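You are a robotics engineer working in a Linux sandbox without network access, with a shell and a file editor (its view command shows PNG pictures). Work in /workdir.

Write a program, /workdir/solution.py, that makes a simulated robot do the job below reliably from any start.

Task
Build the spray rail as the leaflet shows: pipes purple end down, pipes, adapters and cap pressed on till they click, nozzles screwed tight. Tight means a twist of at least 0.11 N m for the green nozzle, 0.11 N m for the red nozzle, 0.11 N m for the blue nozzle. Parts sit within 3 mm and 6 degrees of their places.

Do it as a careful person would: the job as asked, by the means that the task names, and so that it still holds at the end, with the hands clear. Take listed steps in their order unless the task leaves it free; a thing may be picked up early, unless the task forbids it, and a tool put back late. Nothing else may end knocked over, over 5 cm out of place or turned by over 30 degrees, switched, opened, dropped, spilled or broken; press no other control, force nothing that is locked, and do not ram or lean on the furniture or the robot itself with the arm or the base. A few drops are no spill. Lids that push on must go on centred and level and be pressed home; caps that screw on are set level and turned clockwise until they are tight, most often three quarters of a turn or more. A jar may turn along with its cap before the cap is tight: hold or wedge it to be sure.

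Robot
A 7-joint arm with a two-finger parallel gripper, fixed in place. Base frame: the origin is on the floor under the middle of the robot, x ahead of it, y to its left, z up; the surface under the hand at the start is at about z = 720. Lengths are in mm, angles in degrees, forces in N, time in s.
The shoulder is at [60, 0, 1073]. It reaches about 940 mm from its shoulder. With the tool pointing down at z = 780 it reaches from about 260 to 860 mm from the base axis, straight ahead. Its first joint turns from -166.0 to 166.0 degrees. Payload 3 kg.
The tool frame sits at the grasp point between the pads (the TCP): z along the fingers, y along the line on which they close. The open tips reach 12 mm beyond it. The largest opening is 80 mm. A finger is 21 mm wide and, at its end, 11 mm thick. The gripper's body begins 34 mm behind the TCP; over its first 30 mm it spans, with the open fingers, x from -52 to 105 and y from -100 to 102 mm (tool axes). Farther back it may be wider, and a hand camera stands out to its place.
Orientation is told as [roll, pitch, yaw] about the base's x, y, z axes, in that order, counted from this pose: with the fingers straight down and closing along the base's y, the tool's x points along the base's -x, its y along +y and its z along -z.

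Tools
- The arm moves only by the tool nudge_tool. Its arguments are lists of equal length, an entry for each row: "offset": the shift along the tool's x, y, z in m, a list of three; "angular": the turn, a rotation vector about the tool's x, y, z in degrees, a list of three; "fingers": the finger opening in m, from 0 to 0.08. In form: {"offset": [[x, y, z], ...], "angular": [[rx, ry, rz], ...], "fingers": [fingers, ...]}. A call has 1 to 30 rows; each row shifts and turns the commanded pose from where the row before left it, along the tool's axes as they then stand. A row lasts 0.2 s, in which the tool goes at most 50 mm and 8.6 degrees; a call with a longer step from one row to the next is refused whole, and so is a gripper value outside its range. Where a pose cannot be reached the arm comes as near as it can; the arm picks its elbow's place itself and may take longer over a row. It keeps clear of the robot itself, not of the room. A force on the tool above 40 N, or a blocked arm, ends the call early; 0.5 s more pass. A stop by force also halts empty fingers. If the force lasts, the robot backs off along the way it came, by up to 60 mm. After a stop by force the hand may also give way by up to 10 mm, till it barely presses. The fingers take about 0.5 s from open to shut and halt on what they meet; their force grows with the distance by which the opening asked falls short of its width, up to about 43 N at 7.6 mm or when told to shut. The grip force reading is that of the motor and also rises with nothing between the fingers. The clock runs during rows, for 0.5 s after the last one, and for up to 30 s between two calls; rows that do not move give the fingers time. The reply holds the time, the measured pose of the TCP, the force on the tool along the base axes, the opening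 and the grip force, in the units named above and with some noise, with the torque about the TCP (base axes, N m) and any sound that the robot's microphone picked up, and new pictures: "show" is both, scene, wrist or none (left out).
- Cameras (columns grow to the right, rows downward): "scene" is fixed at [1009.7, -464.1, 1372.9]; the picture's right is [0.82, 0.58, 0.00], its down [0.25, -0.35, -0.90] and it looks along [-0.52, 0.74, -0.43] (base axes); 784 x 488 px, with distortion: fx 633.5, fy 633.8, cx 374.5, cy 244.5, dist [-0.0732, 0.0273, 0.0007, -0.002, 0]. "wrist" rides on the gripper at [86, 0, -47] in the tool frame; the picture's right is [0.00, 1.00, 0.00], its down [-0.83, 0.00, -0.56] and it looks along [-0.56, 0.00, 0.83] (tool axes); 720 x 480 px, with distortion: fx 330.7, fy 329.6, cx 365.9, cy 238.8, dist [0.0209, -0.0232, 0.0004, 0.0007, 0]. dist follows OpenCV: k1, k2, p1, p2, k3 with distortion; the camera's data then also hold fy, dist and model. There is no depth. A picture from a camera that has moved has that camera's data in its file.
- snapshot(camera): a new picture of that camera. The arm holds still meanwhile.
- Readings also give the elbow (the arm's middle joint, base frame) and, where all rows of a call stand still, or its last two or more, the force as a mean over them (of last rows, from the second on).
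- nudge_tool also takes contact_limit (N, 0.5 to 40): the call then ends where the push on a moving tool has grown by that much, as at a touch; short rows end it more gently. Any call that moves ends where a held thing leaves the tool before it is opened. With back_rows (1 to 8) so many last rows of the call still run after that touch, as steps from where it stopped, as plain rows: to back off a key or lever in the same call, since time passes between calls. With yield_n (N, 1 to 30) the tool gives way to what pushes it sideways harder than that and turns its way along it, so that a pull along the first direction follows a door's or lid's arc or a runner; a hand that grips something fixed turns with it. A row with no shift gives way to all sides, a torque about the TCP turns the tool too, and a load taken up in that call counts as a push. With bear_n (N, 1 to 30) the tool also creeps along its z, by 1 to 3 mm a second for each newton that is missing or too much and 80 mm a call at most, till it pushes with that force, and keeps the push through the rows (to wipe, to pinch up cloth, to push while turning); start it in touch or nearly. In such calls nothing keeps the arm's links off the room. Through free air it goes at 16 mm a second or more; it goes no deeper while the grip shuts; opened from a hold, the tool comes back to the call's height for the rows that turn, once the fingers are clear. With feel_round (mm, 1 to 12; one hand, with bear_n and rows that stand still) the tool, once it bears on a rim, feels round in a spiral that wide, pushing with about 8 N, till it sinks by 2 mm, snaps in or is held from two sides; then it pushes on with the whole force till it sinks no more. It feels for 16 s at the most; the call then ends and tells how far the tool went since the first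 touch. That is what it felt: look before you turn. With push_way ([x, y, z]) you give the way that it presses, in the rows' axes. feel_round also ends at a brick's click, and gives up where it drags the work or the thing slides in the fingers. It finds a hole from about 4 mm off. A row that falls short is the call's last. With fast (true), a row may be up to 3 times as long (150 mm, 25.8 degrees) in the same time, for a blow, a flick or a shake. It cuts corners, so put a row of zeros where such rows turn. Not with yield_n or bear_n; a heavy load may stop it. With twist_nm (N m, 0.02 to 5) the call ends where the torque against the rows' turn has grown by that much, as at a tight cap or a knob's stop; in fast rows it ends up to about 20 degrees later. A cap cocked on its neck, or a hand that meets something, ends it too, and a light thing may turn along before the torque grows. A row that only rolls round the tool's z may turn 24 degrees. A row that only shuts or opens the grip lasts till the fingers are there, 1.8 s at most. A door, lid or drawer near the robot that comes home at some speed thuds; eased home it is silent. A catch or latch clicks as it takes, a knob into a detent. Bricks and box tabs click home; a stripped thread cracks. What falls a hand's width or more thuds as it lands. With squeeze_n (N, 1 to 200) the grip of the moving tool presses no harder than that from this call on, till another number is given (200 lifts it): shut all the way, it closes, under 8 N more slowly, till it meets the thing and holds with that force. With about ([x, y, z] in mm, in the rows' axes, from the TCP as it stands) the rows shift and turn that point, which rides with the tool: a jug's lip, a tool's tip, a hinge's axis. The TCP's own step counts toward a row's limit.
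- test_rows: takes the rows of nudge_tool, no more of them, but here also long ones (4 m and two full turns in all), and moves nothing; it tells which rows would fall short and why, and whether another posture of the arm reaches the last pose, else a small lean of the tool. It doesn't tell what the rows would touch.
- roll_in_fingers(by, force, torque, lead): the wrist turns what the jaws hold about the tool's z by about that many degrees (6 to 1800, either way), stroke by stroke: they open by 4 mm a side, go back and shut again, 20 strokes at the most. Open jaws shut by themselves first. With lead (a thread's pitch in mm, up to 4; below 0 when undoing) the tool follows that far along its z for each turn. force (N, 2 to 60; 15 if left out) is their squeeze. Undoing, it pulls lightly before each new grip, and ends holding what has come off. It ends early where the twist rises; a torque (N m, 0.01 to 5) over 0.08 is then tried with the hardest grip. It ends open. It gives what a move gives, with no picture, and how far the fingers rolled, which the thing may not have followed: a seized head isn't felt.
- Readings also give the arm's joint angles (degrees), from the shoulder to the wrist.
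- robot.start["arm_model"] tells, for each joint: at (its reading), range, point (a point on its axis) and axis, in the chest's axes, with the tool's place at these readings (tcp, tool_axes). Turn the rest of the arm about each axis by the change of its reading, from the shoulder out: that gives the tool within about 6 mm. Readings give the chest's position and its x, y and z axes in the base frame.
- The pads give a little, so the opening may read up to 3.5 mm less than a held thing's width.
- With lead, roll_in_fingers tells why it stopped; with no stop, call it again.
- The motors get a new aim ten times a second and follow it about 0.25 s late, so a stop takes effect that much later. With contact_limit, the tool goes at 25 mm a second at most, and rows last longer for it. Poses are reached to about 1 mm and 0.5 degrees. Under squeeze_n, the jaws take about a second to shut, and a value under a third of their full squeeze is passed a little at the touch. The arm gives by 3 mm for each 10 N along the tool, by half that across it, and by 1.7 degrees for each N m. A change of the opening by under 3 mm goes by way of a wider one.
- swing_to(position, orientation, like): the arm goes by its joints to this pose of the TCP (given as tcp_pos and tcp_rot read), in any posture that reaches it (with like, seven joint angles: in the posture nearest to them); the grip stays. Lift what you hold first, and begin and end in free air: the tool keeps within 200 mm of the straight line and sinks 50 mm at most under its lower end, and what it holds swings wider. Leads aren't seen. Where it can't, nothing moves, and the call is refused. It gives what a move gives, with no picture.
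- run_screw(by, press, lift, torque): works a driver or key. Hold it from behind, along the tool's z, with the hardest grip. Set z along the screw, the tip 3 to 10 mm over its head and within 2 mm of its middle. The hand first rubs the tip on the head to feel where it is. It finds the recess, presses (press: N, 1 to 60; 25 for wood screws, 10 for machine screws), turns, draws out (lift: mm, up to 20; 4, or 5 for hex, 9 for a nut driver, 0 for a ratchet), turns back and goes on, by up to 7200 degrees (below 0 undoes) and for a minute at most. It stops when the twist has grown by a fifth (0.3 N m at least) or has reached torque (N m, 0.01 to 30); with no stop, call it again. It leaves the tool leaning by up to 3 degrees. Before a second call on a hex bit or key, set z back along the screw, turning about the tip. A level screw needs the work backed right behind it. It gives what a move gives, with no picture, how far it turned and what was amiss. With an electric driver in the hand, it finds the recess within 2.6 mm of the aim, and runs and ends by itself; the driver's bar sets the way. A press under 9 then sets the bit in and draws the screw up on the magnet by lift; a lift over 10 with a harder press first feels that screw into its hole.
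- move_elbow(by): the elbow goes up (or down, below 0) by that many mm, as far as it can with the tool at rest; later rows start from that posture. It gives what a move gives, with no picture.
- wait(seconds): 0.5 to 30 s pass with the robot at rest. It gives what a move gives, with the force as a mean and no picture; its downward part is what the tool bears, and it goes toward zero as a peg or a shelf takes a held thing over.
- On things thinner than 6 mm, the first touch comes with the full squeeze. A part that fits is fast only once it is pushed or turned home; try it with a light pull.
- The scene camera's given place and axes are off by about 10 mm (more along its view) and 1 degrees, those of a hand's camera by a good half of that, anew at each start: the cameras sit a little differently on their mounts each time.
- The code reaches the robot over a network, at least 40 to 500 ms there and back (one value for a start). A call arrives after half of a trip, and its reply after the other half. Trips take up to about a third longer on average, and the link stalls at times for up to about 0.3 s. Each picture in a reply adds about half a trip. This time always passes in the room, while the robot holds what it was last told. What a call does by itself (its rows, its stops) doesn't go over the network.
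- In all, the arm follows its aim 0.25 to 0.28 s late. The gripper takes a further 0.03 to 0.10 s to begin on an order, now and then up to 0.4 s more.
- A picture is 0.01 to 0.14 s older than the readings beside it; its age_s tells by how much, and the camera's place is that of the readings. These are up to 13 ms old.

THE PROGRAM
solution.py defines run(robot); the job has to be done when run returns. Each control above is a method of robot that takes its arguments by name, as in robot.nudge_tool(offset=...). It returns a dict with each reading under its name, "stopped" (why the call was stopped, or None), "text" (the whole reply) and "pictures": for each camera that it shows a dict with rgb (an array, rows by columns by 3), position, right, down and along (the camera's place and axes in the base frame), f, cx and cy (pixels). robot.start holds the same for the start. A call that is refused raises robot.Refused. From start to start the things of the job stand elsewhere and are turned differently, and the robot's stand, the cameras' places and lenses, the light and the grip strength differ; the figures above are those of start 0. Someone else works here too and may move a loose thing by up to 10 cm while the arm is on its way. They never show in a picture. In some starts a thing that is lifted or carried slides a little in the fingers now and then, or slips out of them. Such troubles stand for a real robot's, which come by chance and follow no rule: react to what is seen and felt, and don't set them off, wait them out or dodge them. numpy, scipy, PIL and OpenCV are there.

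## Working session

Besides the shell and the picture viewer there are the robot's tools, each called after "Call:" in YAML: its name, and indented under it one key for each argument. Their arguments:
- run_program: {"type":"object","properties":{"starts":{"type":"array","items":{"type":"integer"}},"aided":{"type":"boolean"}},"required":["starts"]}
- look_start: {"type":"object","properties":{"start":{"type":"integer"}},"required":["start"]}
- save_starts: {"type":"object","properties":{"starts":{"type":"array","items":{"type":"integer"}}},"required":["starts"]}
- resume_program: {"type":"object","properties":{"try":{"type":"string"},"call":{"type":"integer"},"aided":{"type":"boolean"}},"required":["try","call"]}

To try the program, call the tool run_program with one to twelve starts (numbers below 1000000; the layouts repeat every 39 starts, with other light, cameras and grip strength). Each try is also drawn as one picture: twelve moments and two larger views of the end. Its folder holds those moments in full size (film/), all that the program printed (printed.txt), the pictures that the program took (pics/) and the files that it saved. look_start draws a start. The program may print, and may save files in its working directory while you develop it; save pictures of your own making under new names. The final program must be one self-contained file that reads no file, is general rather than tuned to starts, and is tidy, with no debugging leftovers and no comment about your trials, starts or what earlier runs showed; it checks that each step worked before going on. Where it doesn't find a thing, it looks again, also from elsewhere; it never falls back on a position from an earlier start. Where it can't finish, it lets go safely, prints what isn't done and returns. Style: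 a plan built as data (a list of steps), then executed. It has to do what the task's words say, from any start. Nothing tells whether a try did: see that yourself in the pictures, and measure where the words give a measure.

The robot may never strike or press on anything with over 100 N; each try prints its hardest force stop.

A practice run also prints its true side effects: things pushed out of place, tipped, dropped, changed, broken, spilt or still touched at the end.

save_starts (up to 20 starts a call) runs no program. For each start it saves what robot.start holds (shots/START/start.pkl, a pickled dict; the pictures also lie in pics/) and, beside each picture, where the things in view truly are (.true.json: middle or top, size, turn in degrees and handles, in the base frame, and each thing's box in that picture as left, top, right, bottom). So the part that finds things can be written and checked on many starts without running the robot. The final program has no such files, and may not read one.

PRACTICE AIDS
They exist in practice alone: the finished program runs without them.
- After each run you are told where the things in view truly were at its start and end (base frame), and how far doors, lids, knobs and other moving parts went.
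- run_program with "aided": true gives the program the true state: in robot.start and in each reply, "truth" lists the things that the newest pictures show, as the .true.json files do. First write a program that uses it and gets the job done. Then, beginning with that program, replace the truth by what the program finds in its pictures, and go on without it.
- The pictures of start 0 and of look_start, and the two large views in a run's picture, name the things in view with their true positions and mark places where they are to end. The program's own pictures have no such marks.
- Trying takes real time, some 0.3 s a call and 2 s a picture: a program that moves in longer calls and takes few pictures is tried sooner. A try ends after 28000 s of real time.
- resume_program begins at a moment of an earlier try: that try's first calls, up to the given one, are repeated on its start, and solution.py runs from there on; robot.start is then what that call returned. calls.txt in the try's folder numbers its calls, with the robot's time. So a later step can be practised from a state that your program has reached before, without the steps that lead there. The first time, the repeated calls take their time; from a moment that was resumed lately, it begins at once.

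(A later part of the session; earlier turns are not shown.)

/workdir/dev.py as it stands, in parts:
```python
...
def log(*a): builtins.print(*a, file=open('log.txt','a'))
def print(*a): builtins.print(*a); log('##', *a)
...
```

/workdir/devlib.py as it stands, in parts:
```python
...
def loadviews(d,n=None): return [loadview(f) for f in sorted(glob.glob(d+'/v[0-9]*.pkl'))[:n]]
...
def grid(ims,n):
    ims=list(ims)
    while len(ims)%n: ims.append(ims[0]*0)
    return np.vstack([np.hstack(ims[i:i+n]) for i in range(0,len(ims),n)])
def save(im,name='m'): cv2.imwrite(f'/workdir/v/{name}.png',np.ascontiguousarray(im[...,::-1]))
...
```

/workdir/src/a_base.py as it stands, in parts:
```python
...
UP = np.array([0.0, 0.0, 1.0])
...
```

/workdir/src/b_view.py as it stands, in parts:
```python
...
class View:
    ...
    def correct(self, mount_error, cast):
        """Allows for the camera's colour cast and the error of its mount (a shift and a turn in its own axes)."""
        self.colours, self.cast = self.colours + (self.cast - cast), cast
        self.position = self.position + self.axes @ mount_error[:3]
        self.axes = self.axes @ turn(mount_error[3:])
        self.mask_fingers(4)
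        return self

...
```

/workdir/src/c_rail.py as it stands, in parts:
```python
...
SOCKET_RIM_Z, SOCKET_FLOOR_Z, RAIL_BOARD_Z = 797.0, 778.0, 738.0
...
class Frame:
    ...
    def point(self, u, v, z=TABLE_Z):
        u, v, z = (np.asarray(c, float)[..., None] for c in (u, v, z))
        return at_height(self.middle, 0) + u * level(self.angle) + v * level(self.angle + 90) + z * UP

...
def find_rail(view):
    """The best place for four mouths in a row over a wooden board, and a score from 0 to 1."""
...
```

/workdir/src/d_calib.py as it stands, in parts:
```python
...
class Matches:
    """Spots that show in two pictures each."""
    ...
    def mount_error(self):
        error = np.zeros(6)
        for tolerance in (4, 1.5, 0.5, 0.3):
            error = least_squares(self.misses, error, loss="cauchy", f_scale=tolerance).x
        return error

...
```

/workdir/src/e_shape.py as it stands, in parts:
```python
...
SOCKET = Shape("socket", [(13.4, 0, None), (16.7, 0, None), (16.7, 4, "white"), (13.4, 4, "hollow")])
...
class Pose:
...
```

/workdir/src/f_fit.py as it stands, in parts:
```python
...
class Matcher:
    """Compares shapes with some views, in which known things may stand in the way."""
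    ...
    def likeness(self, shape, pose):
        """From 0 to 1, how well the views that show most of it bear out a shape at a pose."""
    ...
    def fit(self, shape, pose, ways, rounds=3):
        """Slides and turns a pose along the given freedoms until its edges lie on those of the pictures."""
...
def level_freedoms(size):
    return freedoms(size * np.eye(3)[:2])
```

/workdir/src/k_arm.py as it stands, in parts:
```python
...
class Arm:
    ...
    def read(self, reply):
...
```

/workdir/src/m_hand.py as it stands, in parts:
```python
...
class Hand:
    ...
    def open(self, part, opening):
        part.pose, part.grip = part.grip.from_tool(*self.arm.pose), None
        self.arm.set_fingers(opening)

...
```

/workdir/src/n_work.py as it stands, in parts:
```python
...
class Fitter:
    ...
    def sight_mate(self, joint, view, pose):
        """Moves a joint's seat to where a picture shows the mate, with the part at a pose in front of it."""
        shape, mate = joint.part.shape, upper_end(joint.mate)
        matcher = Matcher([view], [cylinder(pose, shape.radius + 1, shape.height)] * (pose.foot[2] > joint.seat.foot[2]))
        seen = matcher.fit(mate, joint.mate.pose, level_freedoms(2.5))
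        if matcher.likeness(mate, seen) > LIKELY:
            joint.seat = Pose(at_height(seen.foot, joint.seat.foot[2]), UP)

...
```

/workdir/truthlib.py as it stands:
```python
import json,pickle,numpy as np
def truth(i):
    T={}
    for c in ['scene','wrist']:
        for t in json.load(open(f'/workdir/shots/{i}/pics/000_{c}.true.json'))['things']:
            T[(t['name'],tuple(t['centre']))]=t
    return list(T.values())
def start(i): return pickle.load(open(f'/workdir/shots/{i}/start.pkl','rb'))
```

```bash
cd /workdir && cat src/f_fit.py src/g_bench.py src/h_parts.py
```

```text
# ---------------------------------------------------------------- matching shapes to pictures

HUES = {"red": (-4, 16), "green": (-140, 18), "blue": (124, 18), "purple": (57, 16), "yellow": (-80, 9)}
SHADES = {"white": (-0.15, 9), "charcoal": (-9, 0.0), "hollow": (-9, -0.2), "dark": (-9, -0.6)}


def paint_match(colours, paint):
    """From 0 to 1, how well colours (logarithms, relative to the table) suit a paint."""
    red, green, blue = np.moveaxis(colours, -1, 0)
    chroma = (red - green) + 1j * (blue - green)
    if paint in HUES:
        hue, tolerance = HUES[paint]
        miss = np.angle(chroma * np.exp(-1j * np.radians(hue)), deg=True) / tolerance
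        return np.clip((abs(chroma) - 0.08) / 0.15, 0, 1) / (1 + miss ** 4)
    low, high = SHADES[paint]
    light = (red + green + blue) / 3
    shade = np.clip(0.5 + np.minimum(light - low, high - light) / 0.3, 0, 1)
    return shade if paint in ("dark", "hollow") else shade * np.clip((0.2 - abs(chroma)) / 0.1, 0, 1)


class Sighting:
    """What a shape at a pose would show in one view."""

    def __init__(self, view, shape, pose, blockers):
        self.view, self.shape, self.pose = view, shape, pose
        self.middle = pose.at(shape.height / 2)
        sight = self.middle + np.linspace(0, 1, 25)[:, None] * (view.position - self.middle)
        self.blockers = [thing for thing in blockers if thing.distance(sight).min() < shape.height / 2 + shape.radius]
        self.axes, self.eye = pose.facing(view.position)
        local, directions = shape.outline(self.eye)
        points = pose.foot + local @ self.axes.T
        pixels, shown = self.locate(points)
        x, y = unit(view.project(points + 0.3 * directions @ self.axes.T) - pixels)[shown].T
        self.points, self.crossing = points[shown], np.c_[y * y, -2 * x * y, x * x]
        self.at_end = np.abs(local[shown, 2] - shape.height * (self.eye[2] > 0)) < 4
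        self.share = shown.sum() / max(len(shown), 1)
        self.scale = view.lens[0, 0] / np.linalg.norm(view.position - self.middle)

    def locate(self, points):
        """The pixels of some points, and which of them the view shows with nothing in the way."""
        pixels = self.view.project(points)
        shown = self.view.shows(pixels)
        sight = points + np.geomspace(3, 200, 22)[:, None, None] * unit(self.view.position - points)
        for thing in self.blockers:
            shown[shown] = thing.distance(sight[:, shown]).min(0) > 0
        return pixels, shown

    def moved(self, moves):
        """The edge points after each of these moves (a shift, and a small turn about the middle)."""
        return self.points + moves[:, None, :3] + np.cross(np.radians(moves[:, None, 3:]), self.points - self.middle)

    def edge_strengths(self, moves):
        tensor = self.view.sample(self.view.edges, self.view.project(self.moved(moves)))
        across = np.maximum((tensor * self.crossing).sum(-1), 0)
        along = np.maximum(tensor[..., 0] + tensor[..., 2] - across, 0)
        return np.maximum(np.sqrt(across) - np.sqrt(along), 0)

    def edge_match(self):
        """How well the edges are met; the near end and the rest both have to be."""
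        strengths = self.edge_strengths(np.zeros((1, 6)))[0]
        groups = [strengths[group].mean() for group in (self.at_end, ~self.at_end) if group.sum() > 5]
        return np.exp(np.mean(np.log(np.add(groups, 0.01)))) if groups else 0.0

    def colours(self):
        """The colours seen on the shape, and on which of its faces."""
        points, faces = self.shape.patches(self.eye)
        pixels, shown = self.locate(self.pose.foot + points @ self.axes.T)
        return self.view.sample(self.view.colours, pixels[shown]) if shown.any() else np.zeros((0, 3)), faces[shown]

    def colour_match(self):
        colours, faces = self.colours()
        numbers, counts = np.unique(faces, return_counts=True)
        matches = [paint_match(colours[faces == face], self.shape.paints[face]).mean() + 0.02 for face in numbers]
        return np.exp(np.average(np.log(matches), weights=np.minimum(counts, 12))) if matches else 0.0


class Matcher:
    """Compares shapes with some views, in which known things may stand in the way."""

    def __init__(self, views, blockers=()):
        self.views, self.blockers = views, blockers

    def sightings(self, shape, pose, most=6):
        """Sightings in the few views that show most of the shape and are nearest."""
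        axis = pose.at(np.linspace(0, shape.height, 4)[:, None])
        seen = [Sighting(view, shape, pose, self.blockers) for view in self.views if view.shows(view.project(axis)).any()]
        seen = [sighting for sighting in seen if sighting.share > 0.25 and len(sighting.points) > 8]
        return sorted(seen, key=lambda sighting: -sighting.share ** 2 * sighting.scale)[:most]

    def likeness(self, shape, pose):
        """From 0 to 1, how well the views that show most of it bear out a shape at a pose."""
        seen = self.sightings(shape, pose)
        if not seen:
            return 0.0
        most = max(sighting.share for sighting in seen)
        scores = sorted(s.edge_match() * s.colour_match() for s in seen if s.share > most - 0.1)
        return np.sqrt(most) * np.mean(scores[int(0.35 * len(scores)):])

    def fit(self, shape, pose, ways, rounds=3):
        """Slides and turns a pose along the given freedoms until its edges lie on those of the pictures."""
        seen, move = self.sightings(shape, pose), np.zeros(6)
        for index in range(rounds if seen else 0):
            if index == 2:
                seen, move = self.sightings(shape, pose) or seen, np.zeros(6)
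            best = seen[0]
            pixels = best.scale * np.linalg.norm(best.moved(ways) - best.points, axis=-1).mean(1)
            steps = np.ceil(np.maximum(pixels / 2.5, 1 + (len(ways) < 4)))
            while np.prod(2 * steps + 1) * len(seen) > 10000:
                steps[steps.argmax()] -= 1
            ticks = [np.linspace(-1, 1, 2 * int(count) + 1) for count in steps]
            moves = move + np.stack(np.meshgrid(*ticks), -1).reshape(-1, len(ways)) @ ways
            move = moves[np.argmax(sum(s.share ** 2 * s.scale * s.edge_strengths(moves).mean(1) for s in seen))]
            axis = turn(move[3:]) @ best.pose.axis
            pose = Pose(best.middle + move[:3] - shape.height / 2 * axis, axis)
            ways = ways * 0.7 / steps[:, None]
        return pose


def freedoms(shifts=(), turns=(), lever=np.zeros(3)):
    """The ways a pose may be wrong, each as far as it is to be searched. lever leads from the pivot to the middle."""
    turning = [[*np.cross(np.radians(vector), lever), *vector] for vector in turns]
    return np.array([[*shift, 0, 0, 0] for shift in shifts] + turning, float)


def level_freedoms(size):
    return freedoms(size * np.eye(3)[:2])


# ---------------------------------------------------------------- what stands fixed on the bench

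LEAFLET_WIDTH, LEAFLET_TOP_Z, LEAFLET_SLANT = 420.0, 985.0, 27.0


def measure_rail(views, rough):
    """The rail's frame from its four sockets, which may lie one place to either side of the rough frame's."""
    matcher, rims, scores = Matcher(views), [], []
    for u in np.arange(-225, 226, 90):
        pose = matcher.fit(SOCKET, Pose(rough.point(u, 0, SOCKET_RIM_Z - SOCKET.height), UP), level_freedoms(16))
        rims.append(pose.foot)
        scores.append(matcher.likeness(SOCKET, pose))
    first = np.argmax([min(scores[i:i + 4]) for i in range(3)])
    rims = np.array(rims[first:first + 4])
    rail = Frame(rims.mean(0), bearing(np.array(SOCKET_OFFSETS) @ rims))
    if min(scores[first:first + 4]) < 0.15 or np.abs(rail.point(SOCKET_OFFSETS, 0) - rims)[:, :2].max() > 2.5:
        raise Trouble("the rail's four sockets are not in view")
    return rail


def seen_as(views, points, measure):
    """The mean of a measure of colour at some points, over the views that show them."""
    total, count = 0, 1e-3
    for view in views:
        pixels = view.project(points)
        shown = view.shows(pixels)
        total, count = total + measure(view.sample(view.colours, pixels)) * shown, count + shown
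    return total / count


def tableness(colours):
    red, green, blue = np.moveaxis(colours, -1, 0)
    return (np.hypot(red - green, blue - green) < 0.055) & (green > -0.5) | (green > 0.4)


def socket_places(views, rail):
    """The middles of the sockets' floors, counted from the brass inlet."""
    brass = [seen_as(views, rail.point(side * np.arange(178, 200, 3), 0, 765), woodiness).mean() for side in (-1, 1)]
    return rail.point(SOCKET_OFFSETS if brass[0] > brass[1] else SOCKET_OFFSETS[::-1], 0, SOCKET_FLOOR_Z)


@dataclass
class Obstacle:
    """A box of these half sizes whose x-y section is grown by a radius; so also a cylinder along its z."""
    middle: np.ndarray
    axes: np.ndarray
    half: tuple
    radius: float = 0.0

    @property
    def top(self):
        return self.middle[2] + np.abs(self.axes[2]) @ self.half + self.radius * np.hypot(*self.axes[2, :2])

    def distance(self, points):
        beyond = np.abs((points - self.middle) @ self.axes) - self.half
        x, y, z = beyond[..., 0], beyond[..., 1], beyond[..., 2]
        side = np.hypot(np.maximum(x, 0), np.maximum(y, 0)) + np.minimum(np.maximum(x, y), 0) - self.radius
        return np.hypot(np.maximum(side, 0), np.maximum(z, 0)) + np.minimum(np.maximum(side, z), 0)


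def slab(frame, half_u, half_v, top, u=0.0, v=0.0):
    return Obstacle(frame.point(u, v, top - 500), frame.axes, (half_u, half_v, 500))


def cylinder(pose, radius, height):
    return Obstacle(pose.at(height / 2), turn(shortest_turn(UP, pose.axis + 1e-6)), (0, 0, height / 2), radius)


def best_run(values):
    """The first and last index of the stretch with the greatest sum."""
    sums = np.r_[0, np.cumsum(values)]
    last = np.argmax(sums - np.minimum.accumulate(sums))
    return np.array([np.argmin(sums[:last + 1]), last])


def find_leaflet(points, rail):
    """The slanted sheet behind the rail, from the points that were seen above the table."""
    u, v = rail.local(points)
    points = points[(points[:, 2] > TABLE_Z + 15) & (v > 70) & (v < 400) & (np.abs(u) < 400)]
    best = []
    for yaw in np.arange(-25, 25.1, 0.5):
        axes = turn((rail.angle + yaw) * UP) @ turn([-LEAFLET_SLANT, 0, 0])
        depth = points @ axes[:, 1]
        close = np.abs(depth - depth[:, None]) < 3
        if len(points) and close.sum(1).max() > len(best):
            best, best_axes = points[close[close.sum(1).argmax()]], axes
    if len(best) < 15:
        raise Trouble("the leaflet is not in view")
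    across = np.sort(best @ best_axes[:, 0])[[0, -1]]
    middle = best_axes @ [across.mean(), np.median(best @ best_axes[:, 1]) + 60, best.mean(0) @ best_axes[:, 2]]
    middle = middle + best_axes[:, 2] * (LEAFLET_TOP_Z - 60 * np.sin(np.radians(LEAFLET_SLANT)) - middle[2]) / best_axes[2, 2]
    half_width = max(LEAFLET_WIDTH - np.ptp(across) / 2, np.ptp(across) / 2)
    return Obstacle(middle - 200 * best_axes[:, 2], best_axes, (half_width, 60, 200))


def find_boards(views, rail, limits):
    """The loose wooden boards: their flat tops, and the rows of pegs or cups on them."""
    step = 2.0
    grid = rail.grid(*limits, step, TABLE_Z + 9)
    u, v = rail.local(grid)
    wood = (seen_as(views, grid, woodiness) > 0.5) & ((np.abs(u) > 198) | (np.abs(v) > 60))
    wood = cv2.morphologyEx(wood.astype(np.uint8), cv2.MORPH_CLOSE, np.ones((3, 3)))
    count, labels = cv2.connectedComponents(cv2.morphologyEx(wood, cv2.MORPH_OPEN, np.ones((4, 4))))
    flats, rows = [], []
    for label in range(1, count):
        middle, sides, angle = cv2.minAreaRect(grid[labels == label][:, :2].astype(np.float32))
        if max(sides) > 110 and min(sides) < 80:
            frame = Frame(at_height(middle, 0), angle + 90 * (sides[1] > sides[0]))
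            half, top, peg_top = (max(sides) / 2 + 2, 730, 747) if max(sides) > 185 else (max(sides) / 2 + 2, 728, 738)
            flats.append(slab(frame, half, min(sides) / 2 + 1, top))
            rows.append(slab(frame, half - 16, 11, peg_top))
    return flats, rows


class Bench:
    """The rail, the table's extent and everything on it that is no part of the job."""

    def __init__(self, views, rough_rail, points):
        self.rail = rail = measure_rail(views, rough_rail)
        self.sockets = socket_places(views, rail)
        table = seen_as(views, rail.grid((-800, 800), (-480, 600), 4, TABLE_Z), tableness) - 0.5
        first, last = best_run(table[50:140].mean(0))
        self.limits = (4.0 * np.array([first, last]) - 800, 4.0 * best_run(table[:, first:last].mean(1)) - 480)
        (left, right), (_, back) = self.limits
        flats, pegs = find_boards(views, rail, self.limits)
        self.flats = flats + [slab(rail, 190, 42, RAIL_BOARD_Z)]
        self.walls = [slab(rail, 200, 900, 1400, u=left - 200), slab(rail, 200, 900, 1400, u=right + 300),
                      slab(rail, 900, 200, 1400, v=back + 200), find_leaflet(points, rail)]
        downstream = unit(self.sockets[3] - self.sockets[0])
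        self.manifold = [cylinder(Pose(at_height(self.sockets[0] - 72 * downstream, 761), downstream), 19, 388)]
        self.manifold += [cylinder(Pose(floor, UP), 17, SOCKET_RIM_Z - SOCKET_FLOOR_Z) for floor in self.sockets]
        self.rail_body = self.manifold + self.flats[-1:]
        clamps = [slab(rail, 10, 34, 744, u=u) for u in (-90, 90)]
        table_top = slab(rail, 2000, 2000, TABLE_Z)
        self.obstacles = self.flats + pegs + self.walls + self.manifold + clamps + [table_top]

    def floors_near(self, point):
        """The heights that a thing seen near this point may rest on."""
        distances = [flat.distance(at_height(point, TABLE_Z - 100)) for flat in self.flats]
        tops = [flat.top for flat, distance in zip(self.flats, distances) if distance < 10]
        return tops + [TABLE_Z] * bool(min(distances) > -8)


# ---------------------------------------------------------------- finding the parts

@dataclass(eq=False)
class Part:
    """A loose part has a pose once it is found, and a grip instead while it is held."""
    name: str
    shape: Shape
    paint: str
    pose: Pose = None
    grip: Pose = None
    fitted: bool = False
    lightness: float = None

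    def obstacles(self):
        if self.shape.kind == "adapter":
            return [cylinder(self.pose, 16.5, 26), cylinder(self.pose, 9, self.shape.height)]
        return [cylinder(self.pose, self.shape.radius + 0.3, self.shape.height)]

    @property
    def top(self):
        return self.pose.at(self.shape.height)


PAINTED_HEIGHT = 12.0
SURE, LIKELY = 0.33, 0.2


def spots(views, bench, paint, z):
    """Where the views agree on a patch of this paint at this height, the clearest first."""
    step = 2.5
    grid = bench.rail.grid(*bench.limits, step, z)
    stricter = {"white": -0.3, "charcoal": 0.3, "dark": 0.3}.get(paint, 0)
    share = seen_as(views, grid, lambda colours: paint_match(colours + stricter, paint)).astype(np.float32)
    contrast = cv2.GaussianBlur(share, (0, 0), 4 / step) - 0.6 * cv2.GaussianBlur(share, (0, 0), 20 / step)
    peaks = (contrast == cv2.dilate(contrast, np.ones((9, 9)))) & (contrast > 0.08)
    places = grid[peaks][np.argsort(-contrast[peaks])]
    free = np.min([thing.distance(places * [1, 1, 0] + 761 * UP) for thing in bench.walls + bench.manifold], 0) > 3
    return places[free]


def rest_freedoms(pose, size):
    """How a part that stands or lies on a level floor can be out of place."""
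    return freedoms(size * np.eye(3)[:2], [] if abs(pose.axis[2]) > 0.9 else [min(size, 8) * UP])


def guesses(matcher, bench, part, posture, taken):
    """Rough poses for a part that stands (1), lies (0) or stands on its head (-1)."""
    shape = part.shape
    marks = [(PAINTED_HEIGHT, part.paint)] + [(shape.height, "dark")] * (shape.kind == "adapter" and posture == 1)
    axes = [posture * UP] if posture else [level(angle) for angle in range(0, 360, 15)]
    for height, paint in marks:
        rise = {1: height, 0: shape.radius, -1: shape.height - height}[posture]
        places = spots(matcher.views, bench, paint, TABLE_Z + rise + 2)
        for spot in [spot for spot in places if all(thing.distance(spot) > 1 for thing in taken)][:8]:
            poses = [Pose(at_height(spot, floor + rise) - height * axis, axis)
                     for floor in bench.floors_near(spot) for axis in axes]
            best = Matcher([sighting.view for sighting in matcher.sightings(shape, poses[0], 3)])
            suits = [max([s.colour_match() for s in best.sightings(shape, pose)], default=0) for pose in poses]
            yield from (pose for pose, suit in zip(poses, suits) if suit > max(0.12, 0.7 * max(suits)))


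def share_out(finds, wanted):
    """Gives each part its best find, the surest first, with no two in one place."""
    chosen = {}
    for score, shape, pose in sorted(finds, key=lambda find: -find[0]):
        core = pose.at(np.linspace(4, shape.height - 4, 6)[:, None])
        free = all(cylinder(other, part.shape.radius, part.shape.height).distance(core).min() > 3
                   for part, (_, other) in chosen.items())
        takers = [part for part in wanted if part.shape is shape and part not in chosen]
        if free and takers and score > LIKELY:
            chosen[takers[0]] = (score, pose)
    return chosen


def search(views, bench, wanted, taken):
    """Looks for parts in some views, and gives a pose to those that it finds."""
    matcher, finds, chosen = Matcher(views, bench.rail_body + taken), [], {}
    for posture in (1, -1, 0):
        sure = [part for part, (score, _) in chosen.items() if score > SURE and (posture == 0 or part.shape.kind == "pipe")]
        known = taken + [cylinder(chosen[part][1], part.shape.radius, part.shape.height) for part in sure]
        for shape, part in {part.shape: part for part in wanted if part not in sure}.items():
            for guess in guesses(matcher, bench, part, posture, known):
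                pose = matcher.fit(shape, guess, rest_freedoms(guess, shape.radius + 5), 2 + (posture == 0))
                finds.append((matcher.likeness(shape, pose) * (1 if posture == 1 else 0.9), shape, pose))
        chosen = share_out(finds, wanted)
    for part, (_, pose) in chosen.items():
        part.pose = matcher.fit(part.shape, pose, rest_freedoms(pose, 1.5))
        colours, faces = map(np.concatenate, zip(*[s.colours() for s in matcher.sightings(part.shape, part.pose)]))
        part.lightness = np.percentile(colours[faces < 4].mean(1), 20)
    return {part: score for part, (score, _) in chosen.items()}
```

```bash
cd /workdir && cat src/j_plan.py src/k_arm.py dev.py devlib.py
```

```text
# ---------------------------------------------------------------- choosing grips

BODY_BLOCKS = [(-27, 27, -100, 102, -60, -34), (-32, 32, -100, 102, -110, -60), (-55, -28, -16, 16, -86, -45),
               (74, 109, -13, 13, -86, -49), (30, 80, -10, 10, -100, -70)]
# Balls (x, y, z, radius): the bulges of the gripper's housing, its plug, the flange's side arm and the wrist.
BODY_BALLS = np.array([(0, 56, -78.5, 55), (0, -54, -84, 53.5), (0, -80, -112, 16), (40, 40, -132, 32), (58, 58, -132, 28)]
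                      + [(0, 0, z, 56) for z in range(-115, -290, -25)])
BODY = np.vstack([block_points(block, 9 - block[5] / 8) for block in BODY_BLOCKS] + [BODY_BALLS[:, :3]])
FINGER = np.vstack([block_points(block, 7) for block in FINGER_BLOCKS])
MARGINS = np.r_[np.full(2 * len(FINGER), 1.5), np.full(len(BODY) - len(BODY_BALLS), 3.5), BODY_BALLS[:, 3] + 3.5, [65] * 3]
WIDTHS = {"pipe": 26.7, "adapter": 33.4, "cap": 33.4, "nozzle": 25.0, "screen": 16.0}


def hand_points(position, axes, opening):
    """Points on the fingers and the body, and three for the forearm's end, which lies towards the shoulder."""
    finger, along = FINGER + [0, opening / 2, 0], axes[:, 2]
    inward = 88 * unit(np.cross(along, np.cross(SHOULDER - position, along)))
    forearm = [position - 210 * along + turn(angle * along) @ inward for angle in (-40, 0, 40)]
    return np.vstack([position + np.vstack([finger, finger * [1, -1, 1], BODY]) @ axes.T, forearm])


def clearances(position, axes, obstacles, opening):
    """For each obstacle near it, how much more room the hand has than it needs."""
    points = hand_points(position, axes, opening)
    near = [thing for thing in obstacles if thing.distance(position - 100 * axes[:, 2]) < 230]
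    return np.array([(thing.distance(points) - MARGINS).min() for thing in near] + [100])


def room(position, axes, obstacles, opening=80):
    return clearances(position, axes, obstacles, opening).min()


def lean_of(axes):
    return angle_between(axes[:, 2], -UP)


def tool_pose(held, target, spin):
    """The tool pose that puts a held part at a target pose, turned by spin about the part's axis."""
    def frame(axis, side):
        side = unit(side - (side @ axis) * axis)
        return np.c_[np.cross(side, axis), side, axis]

    side = np.cross(UP, target.axis) if abs(target.axis[2]) < 0.999 else np.array([0.0, 1.0, 0.0])
    axes = turn(spin * target.axis) @ frame(target.axis, side) @ frame(held.axis, np.array([0.0, 1.0, 0.0])).T
    return target.foot - axes @ held.foot, axes


def realign(axes, held, target):
    """The tool pose nearest to these axes that puts a held part at a target pose."""
    axes = turn(shortest_turn(axes @ held.axis, target.axis)) @ axes
    return target.foot - axes @ held.foot, axes


@dataclass
class Stance:
    """A pose of the hand at a part, with the opening that it has room for and how awkward it is."""
    cost: float
    position: np.ndarray
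    axes: np.ndarray
    opening: float


def stances(held, target, width, obstacles, lift, most_lean=70):
    """The poses, best first, in which the hand could hold a part at a target pose and lift it from there."""
    found = []
    for spin in range(0, 360, 10):
        position, axes = tool_pose(held, target, spin)
        reach = min(reach_margin(position, axes), reach_margin(position + lift * UP, axes))
        if reach < 0 or lean_of(axes) > most_lean or abs(axes[2, 1]) > 0.45:
            continue
        sight = np.linspace(position + 40 * UP + axes @ CAMERA_MOUNT, target.at(8), 12)[:-1]
        cost = 0.15 * max(40 - reach, 0) + 30 * abs(axes[2, 1]) + 4 * any(t.distance(sight).min() < 4 for t in obstacles)
        cost += 0.01 * abs(heading_and_lean(position, axes)[0] - bearing(position - SHOULDER) - 45)
        for slack in (16, 9):
            spare = clearances(position, axes, obstacles, width + slack)
            if spare.min() >= 0:
                crowding = (np.maximum(12 - spare, 0) ** 2).sum() / 10
                found.append(Stance(cost + crowding + 8 * (slack < 16), position, axes, width + slack))
                break
    return sorted(found, key=lambda stance: stance.cost)


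def slant_cost(lean):
    return 0.3 * lean + lean ** 2 / 100


def grips(part):
    """Ways to hold a part as it rests now, the easiest first: their awkwardness, and the part's pose in tool axes."""
    shape, tilt, found = part.shape, part.pose.tilt, []
    lying, inverted = 45 < tilt < 135, tilt >= 135
    for slant in np.arange(-180, 180, 10):
        lean = abs(tilt - abs(slant))
        if lean > 62 or (lying and abs(slant) > 75):
            continue
        axis = np.array([np.sin(np.radians(slant)), 0, -np.cos(np.radians(slant))])
        towards_tips = np.sign(slant) * np.array([-axis[2], 0, axis[0]])
        heights = {"pipe": [shape.height - 11], "adapter": [17, 20], "cap": [17, 20], "nozzle": [14.5, 17.5],
                   "screen": [29 if abs(slant) < 25 else 25]}[shape.kind]
        for order, height in enumerate([9] if inverted else heights):
            for rise in (0, 3.5, 7, 10) if lying else (0,):
                grip = Pose(rise * towards_tips - height * axis, axis)
                found.append((slant_cost(lean) + 2 * order + 0.5 * rise, grip))
    return sorted(found, key=lambda grip: grip[0])


def eased(grip, angle):
    """A grip as if the part stood this much nearer to the line of the fingers."""
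    return Pose(grip.foot, turn(angle * unit(shortest_turn(grip.axis, -UP))) @ grip.axis)


def turning_range(position, obstacles, opening):
    """The highest and lowest heading of the widest sweep that the upright hand can make at a place."""
    headings = bearing(position - SHOULDER) + np.arange(-100, 191, 5)
    free = [reach_margin(position, attitude(heading)) > 0 and room(position, attitude(heading), obstacles, opening) > 2
            for heading in headings]
    first, last = best_run(np.where(free, 1, -100))
    if last - first < 7:
        raise Trouble("there is no room to turn the hand")
    return headings[last - 1], headings[first]


# ---------------------------------------------------------------- the arm

STILL = np.zeros((2, 3))


def poses_between(start, end, step):
    """Tool poses from one to another: round the shoulder rather than past it, easing in and out of long moves."""
    def polar(point, axes):
        heading, lean = heading_and_lean(point, axes)
        return np.r_[bearing(point - SHOULDER), np.linalg.norm((point - SHOULDER)[:2]), point[2], heading, lean]

    first, last = polar(*start), polar(*end)
    change = last - first
    length = np.linalg.norm([np.radians(change[0]) * max(first[1], last[1]), change[1], change[2]])
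    turning = abs(change[3]) + np.linalg.norm(change[4:])
    count = int(np.ceil(max(length / step, turning / 8, 1)))
    speeds = np.ones(count) if count < 3 or step < 10 else np.r_[0.5, np.ones(count - 1), 0.5]
    poses = []
    for share in np.cumsum(speeds) / speeds.sum():
        around, out, z, heading, *lean = first + share * change
        poses.append((at_height(SHOULDER + out * level(around), z), turn(lean) @ attitude(heading)))
    return poses


def rows_through(poses):
    """The shifts and turns, in tool axes, that lead from each pose to the next."""
    return [(axes.T @ (there - here), turn_vector(axes.T @ next_axes))
            for (here, axes), (there, next_axes) in zip(poses, poses[1:])]


class Arm:
    """Moves the tool to poses in the base frame and keeps the newest readings."""

    def __init__(self, robot):
        self.robot = robot
        self.opening = 80.0
        self.sounds = []
        self.read(robot.start)

    def read(self, reply):
        self.position = np.array(reply["tcp_pos"], float)
        self.axes = Rotation.from_euler("xyz", reply["tcp_rot"], degrees=True).as_matrix() @ TOOL_DOWN
        self.force = np.array(reply["wrist_force"], float)
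        self.twist = reply["moment"][2]
        self.gap = reply["finger_gap"]
        self.stopped = reply.get("stopped")
        self.fell_short = "out of reach" in reply["text"]
        self.sounds += [line for line in reply["text"].splitlines() if line.startswith("heard")]

    @property
    def pose(self):
        return self.position, self.axes

    @property
    def heading(self):
        return heading_and_lean(*self.pose)[0]

    def heard(self, *words):
        return any(word in sound for sound in self.sounds for word in words)

    def arguments(self, rows):
        shifts, turns = np.array(rows, float).transpose(1, 0, 2)
        return dict(offset=(shifts / 1000).tolist(), angular=turns.tolist(), fingers=[self.opening / 1000] * len(rows))

    def run_rows(self, rows, **options):
        """Rows are (shift, turn) in tool axes. Tells whether they ran to their end."""
        for first in range(0, len(rows), 30):
            self.read(self.robot.nudge_tool(**self.arguments(rows[first:first + 30]), **options))
            if self.stopped or self.fell_short:
                return False
        return True

    def set_fingers(self, opening, **options):
        self.opening = float(np.clip(opening, 0, 80))
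        self.run_rows([STILL], **options)

    def bear(self, force, rows, **options):
        """Pushes straight down with a force."""
        return self.run_rows([STILL] * rows, bear_n=force, push_way=(-UP @ self.axes).tolist(), **options)

    def roll(self, angle, step, **options):
        """Turns the tool clockwise about its own axis, by at most step degrees a row."""
        count = int(np.ceil(abs(angle) / step))
        return self.run_rows([([0, 0, 0], [0, 0, angle / max(count, 1)])] * count, **options)

    def move(self, position, axes=None, step=40.0, **options):
        poses = poses_between(self.pose, (position, self.axes if axes is None else axes), step)
        return self.run_rows(rows_through([self.pose] + poses), **options)

    def move_freely(self, position, axes=None, step=40.0, **options):
        """A move through free air, which has to arrive."""
        for _ in range(3):
            if self.move(position, axes, step, **options):
                return
            if self.stopped:
                raise Trouble(f"the arm was stopped on its way ({self.stopped})")
        if np.linalg.norm(self.position - position) > 8:
            raise Trouble("the arm could not reach a place")

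    def settle(self, position, axes, tolerance=0.6, **options):
        """Moves to a pose and corrects what the joints' friction leaves."""
        for _ in range(5):
            self.move_freely(position, axes, 4 if options else 15, **options)
            miss = position - self.position
            if np.linalg.norm(miss * [1, 1, 0.6]) < tolerance and np.linalg.norm(turn_vector(self.axes.T @ axes)) < 0.7:
                break

    def can_reach(self, *stations):
        """Asks the robot whether it could go through these poses."""
        poses = [self.pose]
        for station in stations:
            leg = poses_between(poses[-1], station, 40)
            poses += leg[::-int(np.ceil(len(leg) / 9))][::-1]
        return "every row is in reach" in self.robot.test_rows(**self.arguments(rows_through(poses)))["text"]

    def picture(self):
        self.read(self.robot.wait(seconds=0.5))
        return View(self.robot.snapshot(camera="wrist")["pictures"]["wrist"], self.pose, self.gap)




import builtins, pickle, sys, time, traceback
def log(*a): builtins.print(*a, file=open('log.txt','a'))
def print(*a): builtins.print(*a); log('##', *a)
def _who(n=3):
    f=sys._getframe(2); names=[]
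    while f and len(names)<n:
        if f.f_code.co_name not in ('run_rows','_rd','move','f','<genexpr>','<listcomp>'): names.append(f.f_code.co_name)
        f=f.f_back
    return '<'.join(names)
_read = Arm.read
def _rd(self, r):
    _read(self, r)
    extra = [l[:130].replace('the force on the tool changed by as much as was asked; the commanded pose now lies on the row\'s line, as far along as the tool go','CONTACT') for l in r['text'].split('\n') if not l.startswith(('t:','tcp_','wrist_f','moment','finger_','joint','elbow','chest','mean'))]
    log('c%d t%.1f' % (getattr(self.robot,'calls',0), r['t']), _who(), r['tcp_pos'], r['tcp_rot'], 'F', r['wrist_force'], 'Mz', r['moment'][2], 'gap', r['finger_gap'], extra if extra else '')
    return r
Arm.read = _rd
SPY=[None]
class Spy:
    def __init__(s, robot): s.r=robot; s.n=0; s.calls=0; s.last=robot.start; s.truth=robot.start.get('truth'); SPY[0]=s
    def __getattr__(s, k):
        v=getattr(s.r,k)
        if k in ('nudge_tool','wait','test_rows'):
            def f(**kw):
                s.calls+=1; r=v(**kw)
                if k!='test_rows': s.last=r
                elif 'every row is in reach' not in r['text']: log('   test_rows:', r['text'][:260].replace('\n',' '))
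                return r
            return f
        return v
    def snapshot(s, camera):
        r=s.r.snapshot(camera=camera); s.n+=1; s.calls+=1; s.truth=r.get('truth')
        p=dict(r['pictures'][camera]); p['rgb']=cv2.imencode('.png',p['rgb'])[1]
        sc=SCENE[0]
        state={q.name:(q.pose and (q.pose.foot,q.pose.axis),q.grip and (q.grip.foot,q.grip.axis),q.fitted) for q in sc.parts} if sc else None
        pickle.dump(dict(pic=p,truth=r.get('truth'),state=state,who=_who(4),cal=sc and sc.calibration,**{k:s.last[k] for k in ('tcp_pos','tcp_rot','finger_gap','t')}),open(f'v{s.n:03d}.pkl','wb')); log('   snap',s.n)
        return r
SCENE=[None]
def r1(x): return np.round(x,1).tolist()
def true_of(name, near):
    key='screen' if 'screen' in name else name
    c=[t for t in (SPY[0].truth or []) if key in t['name'] and 'board' not in t['name']]
    if not c: return ''
    t=min(c,key=lambda t:np.linalg.norm(np.array(t['centre'])-near)); return 'TRUE %s tilt %s err %s'%(t['centre'],t['tilt'],r1(near-t['centre']))
def wrap(cls,name,after):
    old=getattr(cls,name)
    def f(self,*a,**k):
        t=time.process_time(); r=old(self,*a,**k); after(self,r,time.process_time()-t,*a,**k); return r
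    setattr(cls,name,f)
def _init(self,r,t,*a): SCENE[0]=self
wrap(Scene,'__init__',_init)
def _searched(self,r,t,views):
    log('   SEARCH cpu %.0f'%t,'missing',[p.name for p in self.missing()])
    for p in self.loose(): log('      ',p.name,r1(p.pose.at(p.shape.height/2)),'tilt %.0f'%p.pose.tilt,'light %.2f'%(p.lightness or 0))
wrap(Scene,'search',_searched)
def _surveyed(self,r,t):
    b=self.bench; log('   BENCH',r1(b.rail.middle),r1(b.rail.angle),r1(b.limits),r1(b.sockets[:,:2]),np.round(self.calibration[0],2))
    pickle.dump({**b.__dict__,'rail':(b.rail.middle,b.rail.angle),**{k:[(o.middle,o.axes,o.half,o.radius) for o in v] for k,v in b.__dict__.items() if isinstance(v,list)}},open('bench.pk','wb'))
wrap(Scene,'survey',_surveyed)
def _like(self,r,t,shape,pose):
    w=_who(2)
    if any(k in w for k in ('check','hover','sight_mate','sight_part')) and 'search' not in w: LIKES.append('%s %.2f'%(shape.kind[:3],r))
LIKES=[]
wrap(Matcher,'likeness',_like)
def likes():
    s=' '.join(LIKES); LIKES.clear(); return s
wrap(Scene,'check',lambda self,r,t: log('   CHECK',r,likes()))
def _plan(self,c,t,part,*a,**k):
    log('   PLAN',part.name,'cpu %.1f'%t, c and 'cost %.1f grip %s slant %.0f easing %.0f pick h%.0f lean %.0f open %.0f place h%.0f lean %.0f open %.0f'%(c.cost,r1(c.grip.foot),angle_between(c.grip.axis,-UP),c.easing,heading_and_lean(c.pick.position,c.pick.axes)[0],lean_of(c.pick.axes),c.pick.opening,heading_and_lean(c.place.position,c.place.axes)[0],lean_of(c.place.axes),c.place.opening))
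wrap(Hand,'plan',_plan)
def _shut(self,r,t,part):
    if 'grip_nozzle' not in _who(3): log('   GRIP',part.name,r1(part.grip.foot),r1(100*part.grip.axis),true_of(part.name,part.grip.from_tool(*self.arm.pose).at(part.shape.height/2)))
wrap(Hand,'shut_on',_shut)
def _hov(self,r,t,part,*a):
    log('   HELD',part.name,r1(part.grip.foot),r1(100*part.grip.axis),likes(),true_of(part.name,part.grip.from_tool(*self.arm.pose).at(part.shape.height/2)))
wrap(Hand,'hover',_hov)
wrap(Fitter,'sight_mate',lambda self,r,t,j,v,p: log('   MATE',r1(j.seat.foot),'moved',r1((j.seat.foot-j.mate.pose.foot)[:2]),likes()))
wrap(Fitter,'sight_part',lambda self,r,t,j: log('   ABOVE',j.part.name,r and round(r,1),likes(),true_of(j.part.name,j.seat.at(j.part.shape.height/2))))
_execute=execute
def execute(step,joint,fitter):
    sc=fitter.scene; pz=lambda p: p and (p.foot,p.axis)
    if joint.part.fitted: return
    pickle.dump(dict(cal=sc.calibration,parts={p.name:(pz(p.pose),p.fitted,p.lightness) for p in sc.parts},opening=sc.arm.opening),open('state_%d.pk'%SPY[0].calls,'wb'))
    log('== STEP',step.part,'call',SPY[0].calls,'real',time.strftime('%H:%M:%S'))
    _execute(step,joint,fitter)
def restore(d,call):
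    def survey(self):
        S=pickle.load(open(f'/workdir/runs/{d}/state_{call}.pk','rb')); B=pickle.load(open(f'/workdir/runs/{d}/bench.pk','rb'))
        self.calibration=S['cal']; self.arm.opening=S['opening']; SPY[0].calls=call
        b=self.bench=Bench.__new__(Bench)
        for k,v in B.items(): setattr(b,k,[Obstacle(*o) for o in v] if isinstance(v,list) else v)
        b.rail=Frame(*B['rail']); pickle.dump(B,open('bench.pk','wb'))
        for p in self.parts:
            pose,p.fitted,p.lightness=S['parts'][p.name]; p.pose=pose and Pose(*pose)
    Scene.survey=survey
    Fitter.is_shut_in_later=lambda *a: False
_run=run
def run(robot):
    try: _run(Spy(robot))
    except Exception: log(traceback.format_exc()); raise
import glob,pickle,time,sys,os
for _f in sorted(glob.glob('/workdir/src/*.py')): exec(compile(open(_f).read(),_f,'exec'))
from truthlib import truth as truth0, start as start0
def loadview(f):
    d=pickle.load(open(f,'rb')); p=d['pic']; p['rgb']=cv2.imdecode(p['rgb'],1)
    v=View(p,(np.array(d['tcp_pos'],float),Rotation.from_euler('xyz',d['tcp_rot'],degrees=True).as_matrix()@TOOL_DOWN),d['finger_gap']); v.truth=d['truth']; return v
def loadviews(d,n=None): return [loadview(f) for f in sorted(glob.glob(d+'/v[0-9]*.pkl'))[:n]]
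def mount(d,n=11):
    f=d+'/mount.npy'
    if not os.path.exists(f): np.save(f,Matches(loadviews(d,n)).mount_error())
    return np.load(f)
def calibrated(d,n=11): 
    e=mount(d); vs=loadviews(d,n); cast=np.median([v.cast for v in vs[:11]],0); return [v.correct(e,cast) for v in vs]
def grid(ims,n):
    ims=list(ims)
    while len(ims)%n: ims.append(ims[0]*0)
    return np.vstack([np.hstack(ims[i:i+n]) for i in range(0,len(ims),n)])
def save(im,name='m'): cv2.imwrite(f'/workdir/v/{name}.png',np.ascontiguousarray(im[...,::-1]))
SETS=[f'/workdir/runs/013_start{i}' for i in (0,1,2,4,6,13,19,24)]
np.set_printoptions(suppress=True,linewidth=200,precision=2)
def lv(f):
    d=pickle.load(open(f,'rb'))
    return View(d['pictures']['wrist'],(np.array(d['tcp_pos'],float),Rotation.from_euler('xyz',d['tcp_rot'],degrees=True).as_matrix()@TOOL_DOWN),d['finger_gap'])
def overlay(v,shape,pose,size=300,half=None,dots=True):
    c=v.project(pose.at(shape.height/2)[None])[0]
    ax,eye=pose.facing(v.position); P,T=shape.outline(eye); px=v.project(pose.foot+P@ax.T)
    if half is None: half=np.abs(px-c).max()*1.35+4 if len(px) else 50
    k=size/(2*half); M=np.array([[k,0,size/2-k*c[0]],[0,k,size/2-k*c[1]]])
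    im=cv2.warpAffine(v.rgb,M,(size,size),flags=cv2.INTER_CUBIC)
    if dots:
        for q in px@M[:,:2].T+M[:,2]: cv2.circle(im,tuple((q*8).round().astype(int)),9,(0,255,255),-1,cv2.LINE_AA,3)
    return im
def shape_of(n):
    if 'screen' in n: return SCREEN
    if 'cap' in n: return CAP
    if 'adapter' in n: return adapter(n.split()[0])
    if 'nozzle' in n: return nozzle(n.split()[0])
    return pipe(dict(long=125,medium=100,short=75,stub=52)[n.split()[0]])
def bench_of(d,vs): return Bench(vs,Frame(*pickle.load(open(d+'/rail.pk','rb'))),np.load(d+'/pts.npy'))
def draw_obs(v,obs,im=None):
    im=v.rgb.copy() if im is None else im
    for o in obs:
        h=np.array(o.half)+[o.radius,o.radius,0]
        if h.max()>1000: continue
        for a in range(3):
            b,c=[i for i in range(3) if i!=a]
            for sb in(-1,1):
                for sc in(-1,1):
                    P=np.zeros((150,3)); P[:,a]=np.linspace(-h[a],h[a],150); P[:,b]=sb*h[b]; P[:,c]=sc*h[c]
                    P=o.middle+P@o.axes.T; P=P[P[:,2]>=719.9]
                    for q in v.project(P) if len(P) else []: 
                        if abs(q).max()<2000: cv2.circle(im,tuple(q.round().astype(int)),0,(255,0,0))
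    return im
def all_parts():
    ch=adapter('charcoal')
    return [Part(n,ch if p=='charcoal' else shape_of(n),p) for n,p in [('long riser','purple'),('medium riser','purple'),('short riser','purple'),('stub pipe','purple'),('purple adapter','purple'),('black adapter','charcoal'),('grey adapter','charcoal'),('red nozzle','red'),('green nozzle','green'),('blue nozzle','blue')]+[('yellow screen','yellow')]*3+[('flush cap','white')]]

def runview(d,n):
    f=f'{d}/v{n:03d}.pkl'; D=pickle.load(open(f,'rb')); v=loadview(f)
    if D.get('cal'): v.correct(*D['cal'])
    v.state=D['state']; v.who=D['who']; return v
```

```bash
cd /workdir && sed -i 's/\[cylinder(pose, shape.radius + 1, shape.height)\] \* (pose.foot\[2\] > joint.seat.foot\[2\]))/[cylinder(pose, shape.radius + 1, shape.height)])/' src/n_work.py && grep -n "matcher = Matcher(\[view\], \[cyl" src/n_work.py; cat > t.py <<'E'
from devlib import *
d='runs/019_start2'
print(open(d+'/log.txt').read()[-2500:])
vs=loadviews(d)
print(len(vs))
s,rail=find_rail(vs[0]); print(s,rail)
m=Matches(vs); e=m.mount_error(); print(e)
cast=np.median([v.cast for v in vs],0); vs=[v.correct(e,cast) for v in vs]
matcher=Matcher(vs)
for u in np.arange(-225,226,90):
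    pose = matcher.fit(SOCKET, Pose(rail.point(u, 0, SOCKET_RIM_Z - SOCKET.height), UP), level_freedoms(16))
    print(u,pose.foot,matcher.likeness(SOCKET,pose))
print([ (t['name'],t['centre']) for t in truth0(2) if 'rail' in t['name'] or 'manif' in t['name']] if True else '')
save(grid([cv2.resize(v.rgb,(480,320)) for v in vs],3))
E
rm -f v/m.png; python t.py
```

```text
53:        matcher = Matcher([view], [cylinder(pose, shape.radius + 1, shape.height)])
 193.9, 998.0] [-0.1, 19.4, -66.3] F [0.2, 1.3, 0.1] Mz -0.02 gap 79.9 
   snap 3
c10 t16.9 move_freely<look_from<survey_views [582.4, -30.0, 973.0] [0.1, 34.0, -50.2] F [0.1, -0.6, -0.7] Mz 0.0 gap 79.9 
c11 t18.0 picture<look<look_from [582.5, -29.9, 972.8] [0.0, 34.0, -50.2] F [0.7, 0.6, 0.0] Mz 0.0 gap 79.9 
   snap 4
c13 t21.5 move_freely<look_from<survey_views [427.2, -15.7, 988.7] [-0.1, -10.9, 0.1] F [-0.6, -0.6, 0.2] Mz 0.0 gap 79.9 
c14 t22.6 picture<look<look_from [427.4, -15.6, 988.9] [-0.1, -10.8, 0.0] F [-0.5, -0.7, -0.3] Mz 0.03 gap 79.9 
   snap 5
c16 t25.1 move_freely<look_from<survey_views [454.1, -234.6, 982.4] [0.3, 14.2, 9.9] F [0.0, -0.5, -0.1] Mz -0.01 gap 79.9 
c17 t26.1 picture<look<look_from [454.2, -234.1, 982.6] [0.2, 14.2, 9.8] F [-0.8, 0.5, 0.1] Mz -0.01 gap 79.9 
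   snap 6
c19 t29.6 move_freely<look_from<survey_views [635.3, -230.7, 997.1] [0.0, 19.1, 80.2] F [-1.4, 0.1, 0.1] Mz 0.01 gap 79.9 
c20 t30.7 picture<look<look_from [635.0, -230.8, 997.2] [-0.1, 19.1, 80.1] F [-0.6, -0.1, 0.3] Mz -0.01 gap 79.9 
   snap 7
c22 t34.5 move_freely<look_from<survey_views [692.6, -143.6, 996.8] [0.1, 19.3, 160.3] F [-0.4, 0.3, 0.2] Mz 0.0 gap 79.9 
c23 t35.6 picture<look<look_from [692.6, -143.7, 996.9] [0.1, 19.3, 160.1] F [0.5, -0.4, 0.4] Mz 0.0 gap 79.9 
   snap 8
c25 t38.3 move_freely<look_from<survey_views [693.4, 156.2, 996.7] [0.1, 19.4, 160.0] F [0.4, -0.4, -0.5] Mz 0.05 gap 79.9 
c26 t39.4 picture<look<look_from [693.2, 156.5, 996.5] [0.1, 19.3, 160.1] F [0.4, 0.0, 0.2] Mz -0.01 gap 79.9 
   snap 9
c28 t42.9 move_freely<look_from<survey_views [553.5, 126.6, 1016.3] [0.1, 4.2, 89.9] F [-0.6, 0.3, -0.1] Mz 0.0 gap 79.9 
c29 t44.0 picture<look<look_from [553.7, 126.7, 1016.3] [0.1, 4.2, 90.0] F [-0.8, -0.3, 0.5] Mz 0.02 gap 79.9 
   snap 10
c31 t47.4 move_freely<look_from<survey_views [625.4, -15.9, 970.1] [-0.1, 4.2, -0.1] F [-0.1, 0.6, 0.4] Mz 0.01 gap 79.9 
c32 t48.5 picture<look<look_from [625.3, -16.2, 970.6] [-0.1, 4.2, 0.0] F [-0.1, 0.1, 0.0] Mz 0.01 gap 79.9 
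   snap 11
## Stopped: the rail's four sockets are not in view
c34 t56.0 set_fingers<run<run [625.3, -16.2, 970.6] [-0.1, 4.2, 0.0] F [0.2, 0.9, 0.1] Mz -0.03 gap 79.9 
c35 t57.5 run<run<<module> [625.4, -16.6, 1050.0] [-0.1, 4.2, 0.0] F [-0.4, 1.1, -0.3] Mz 0.03 gap 79.9 
## Not done: short riser, long riser, stub pipe, medium riser, purple adapter, black adapter, grey adapter, first screen, second screen, third screen, red nozzle, blue nozzle, green nozzle, flush cap

11
0.68352437 Frame(middle=array([674., -16., 720.]), angle=np.float64(-90.0))
[-1.53 -4.05  2.33  0.05 -0.45  0.35]
-225 [688.7 213.7 793. ] 0.05178673270123804
-135 [656.11 114.19 793.  ] 0.04402046547394077
-45 [662.46  43.95 793.  ] 0.01913359786200102
45 [691.64 -47.81 793.  ] 0.05838704997329301
135 [ 658. -149.  793.] 0.038634551936130836
225 [ 676.7  -225.49  793.  ] 0.04614101721696958
[]
```

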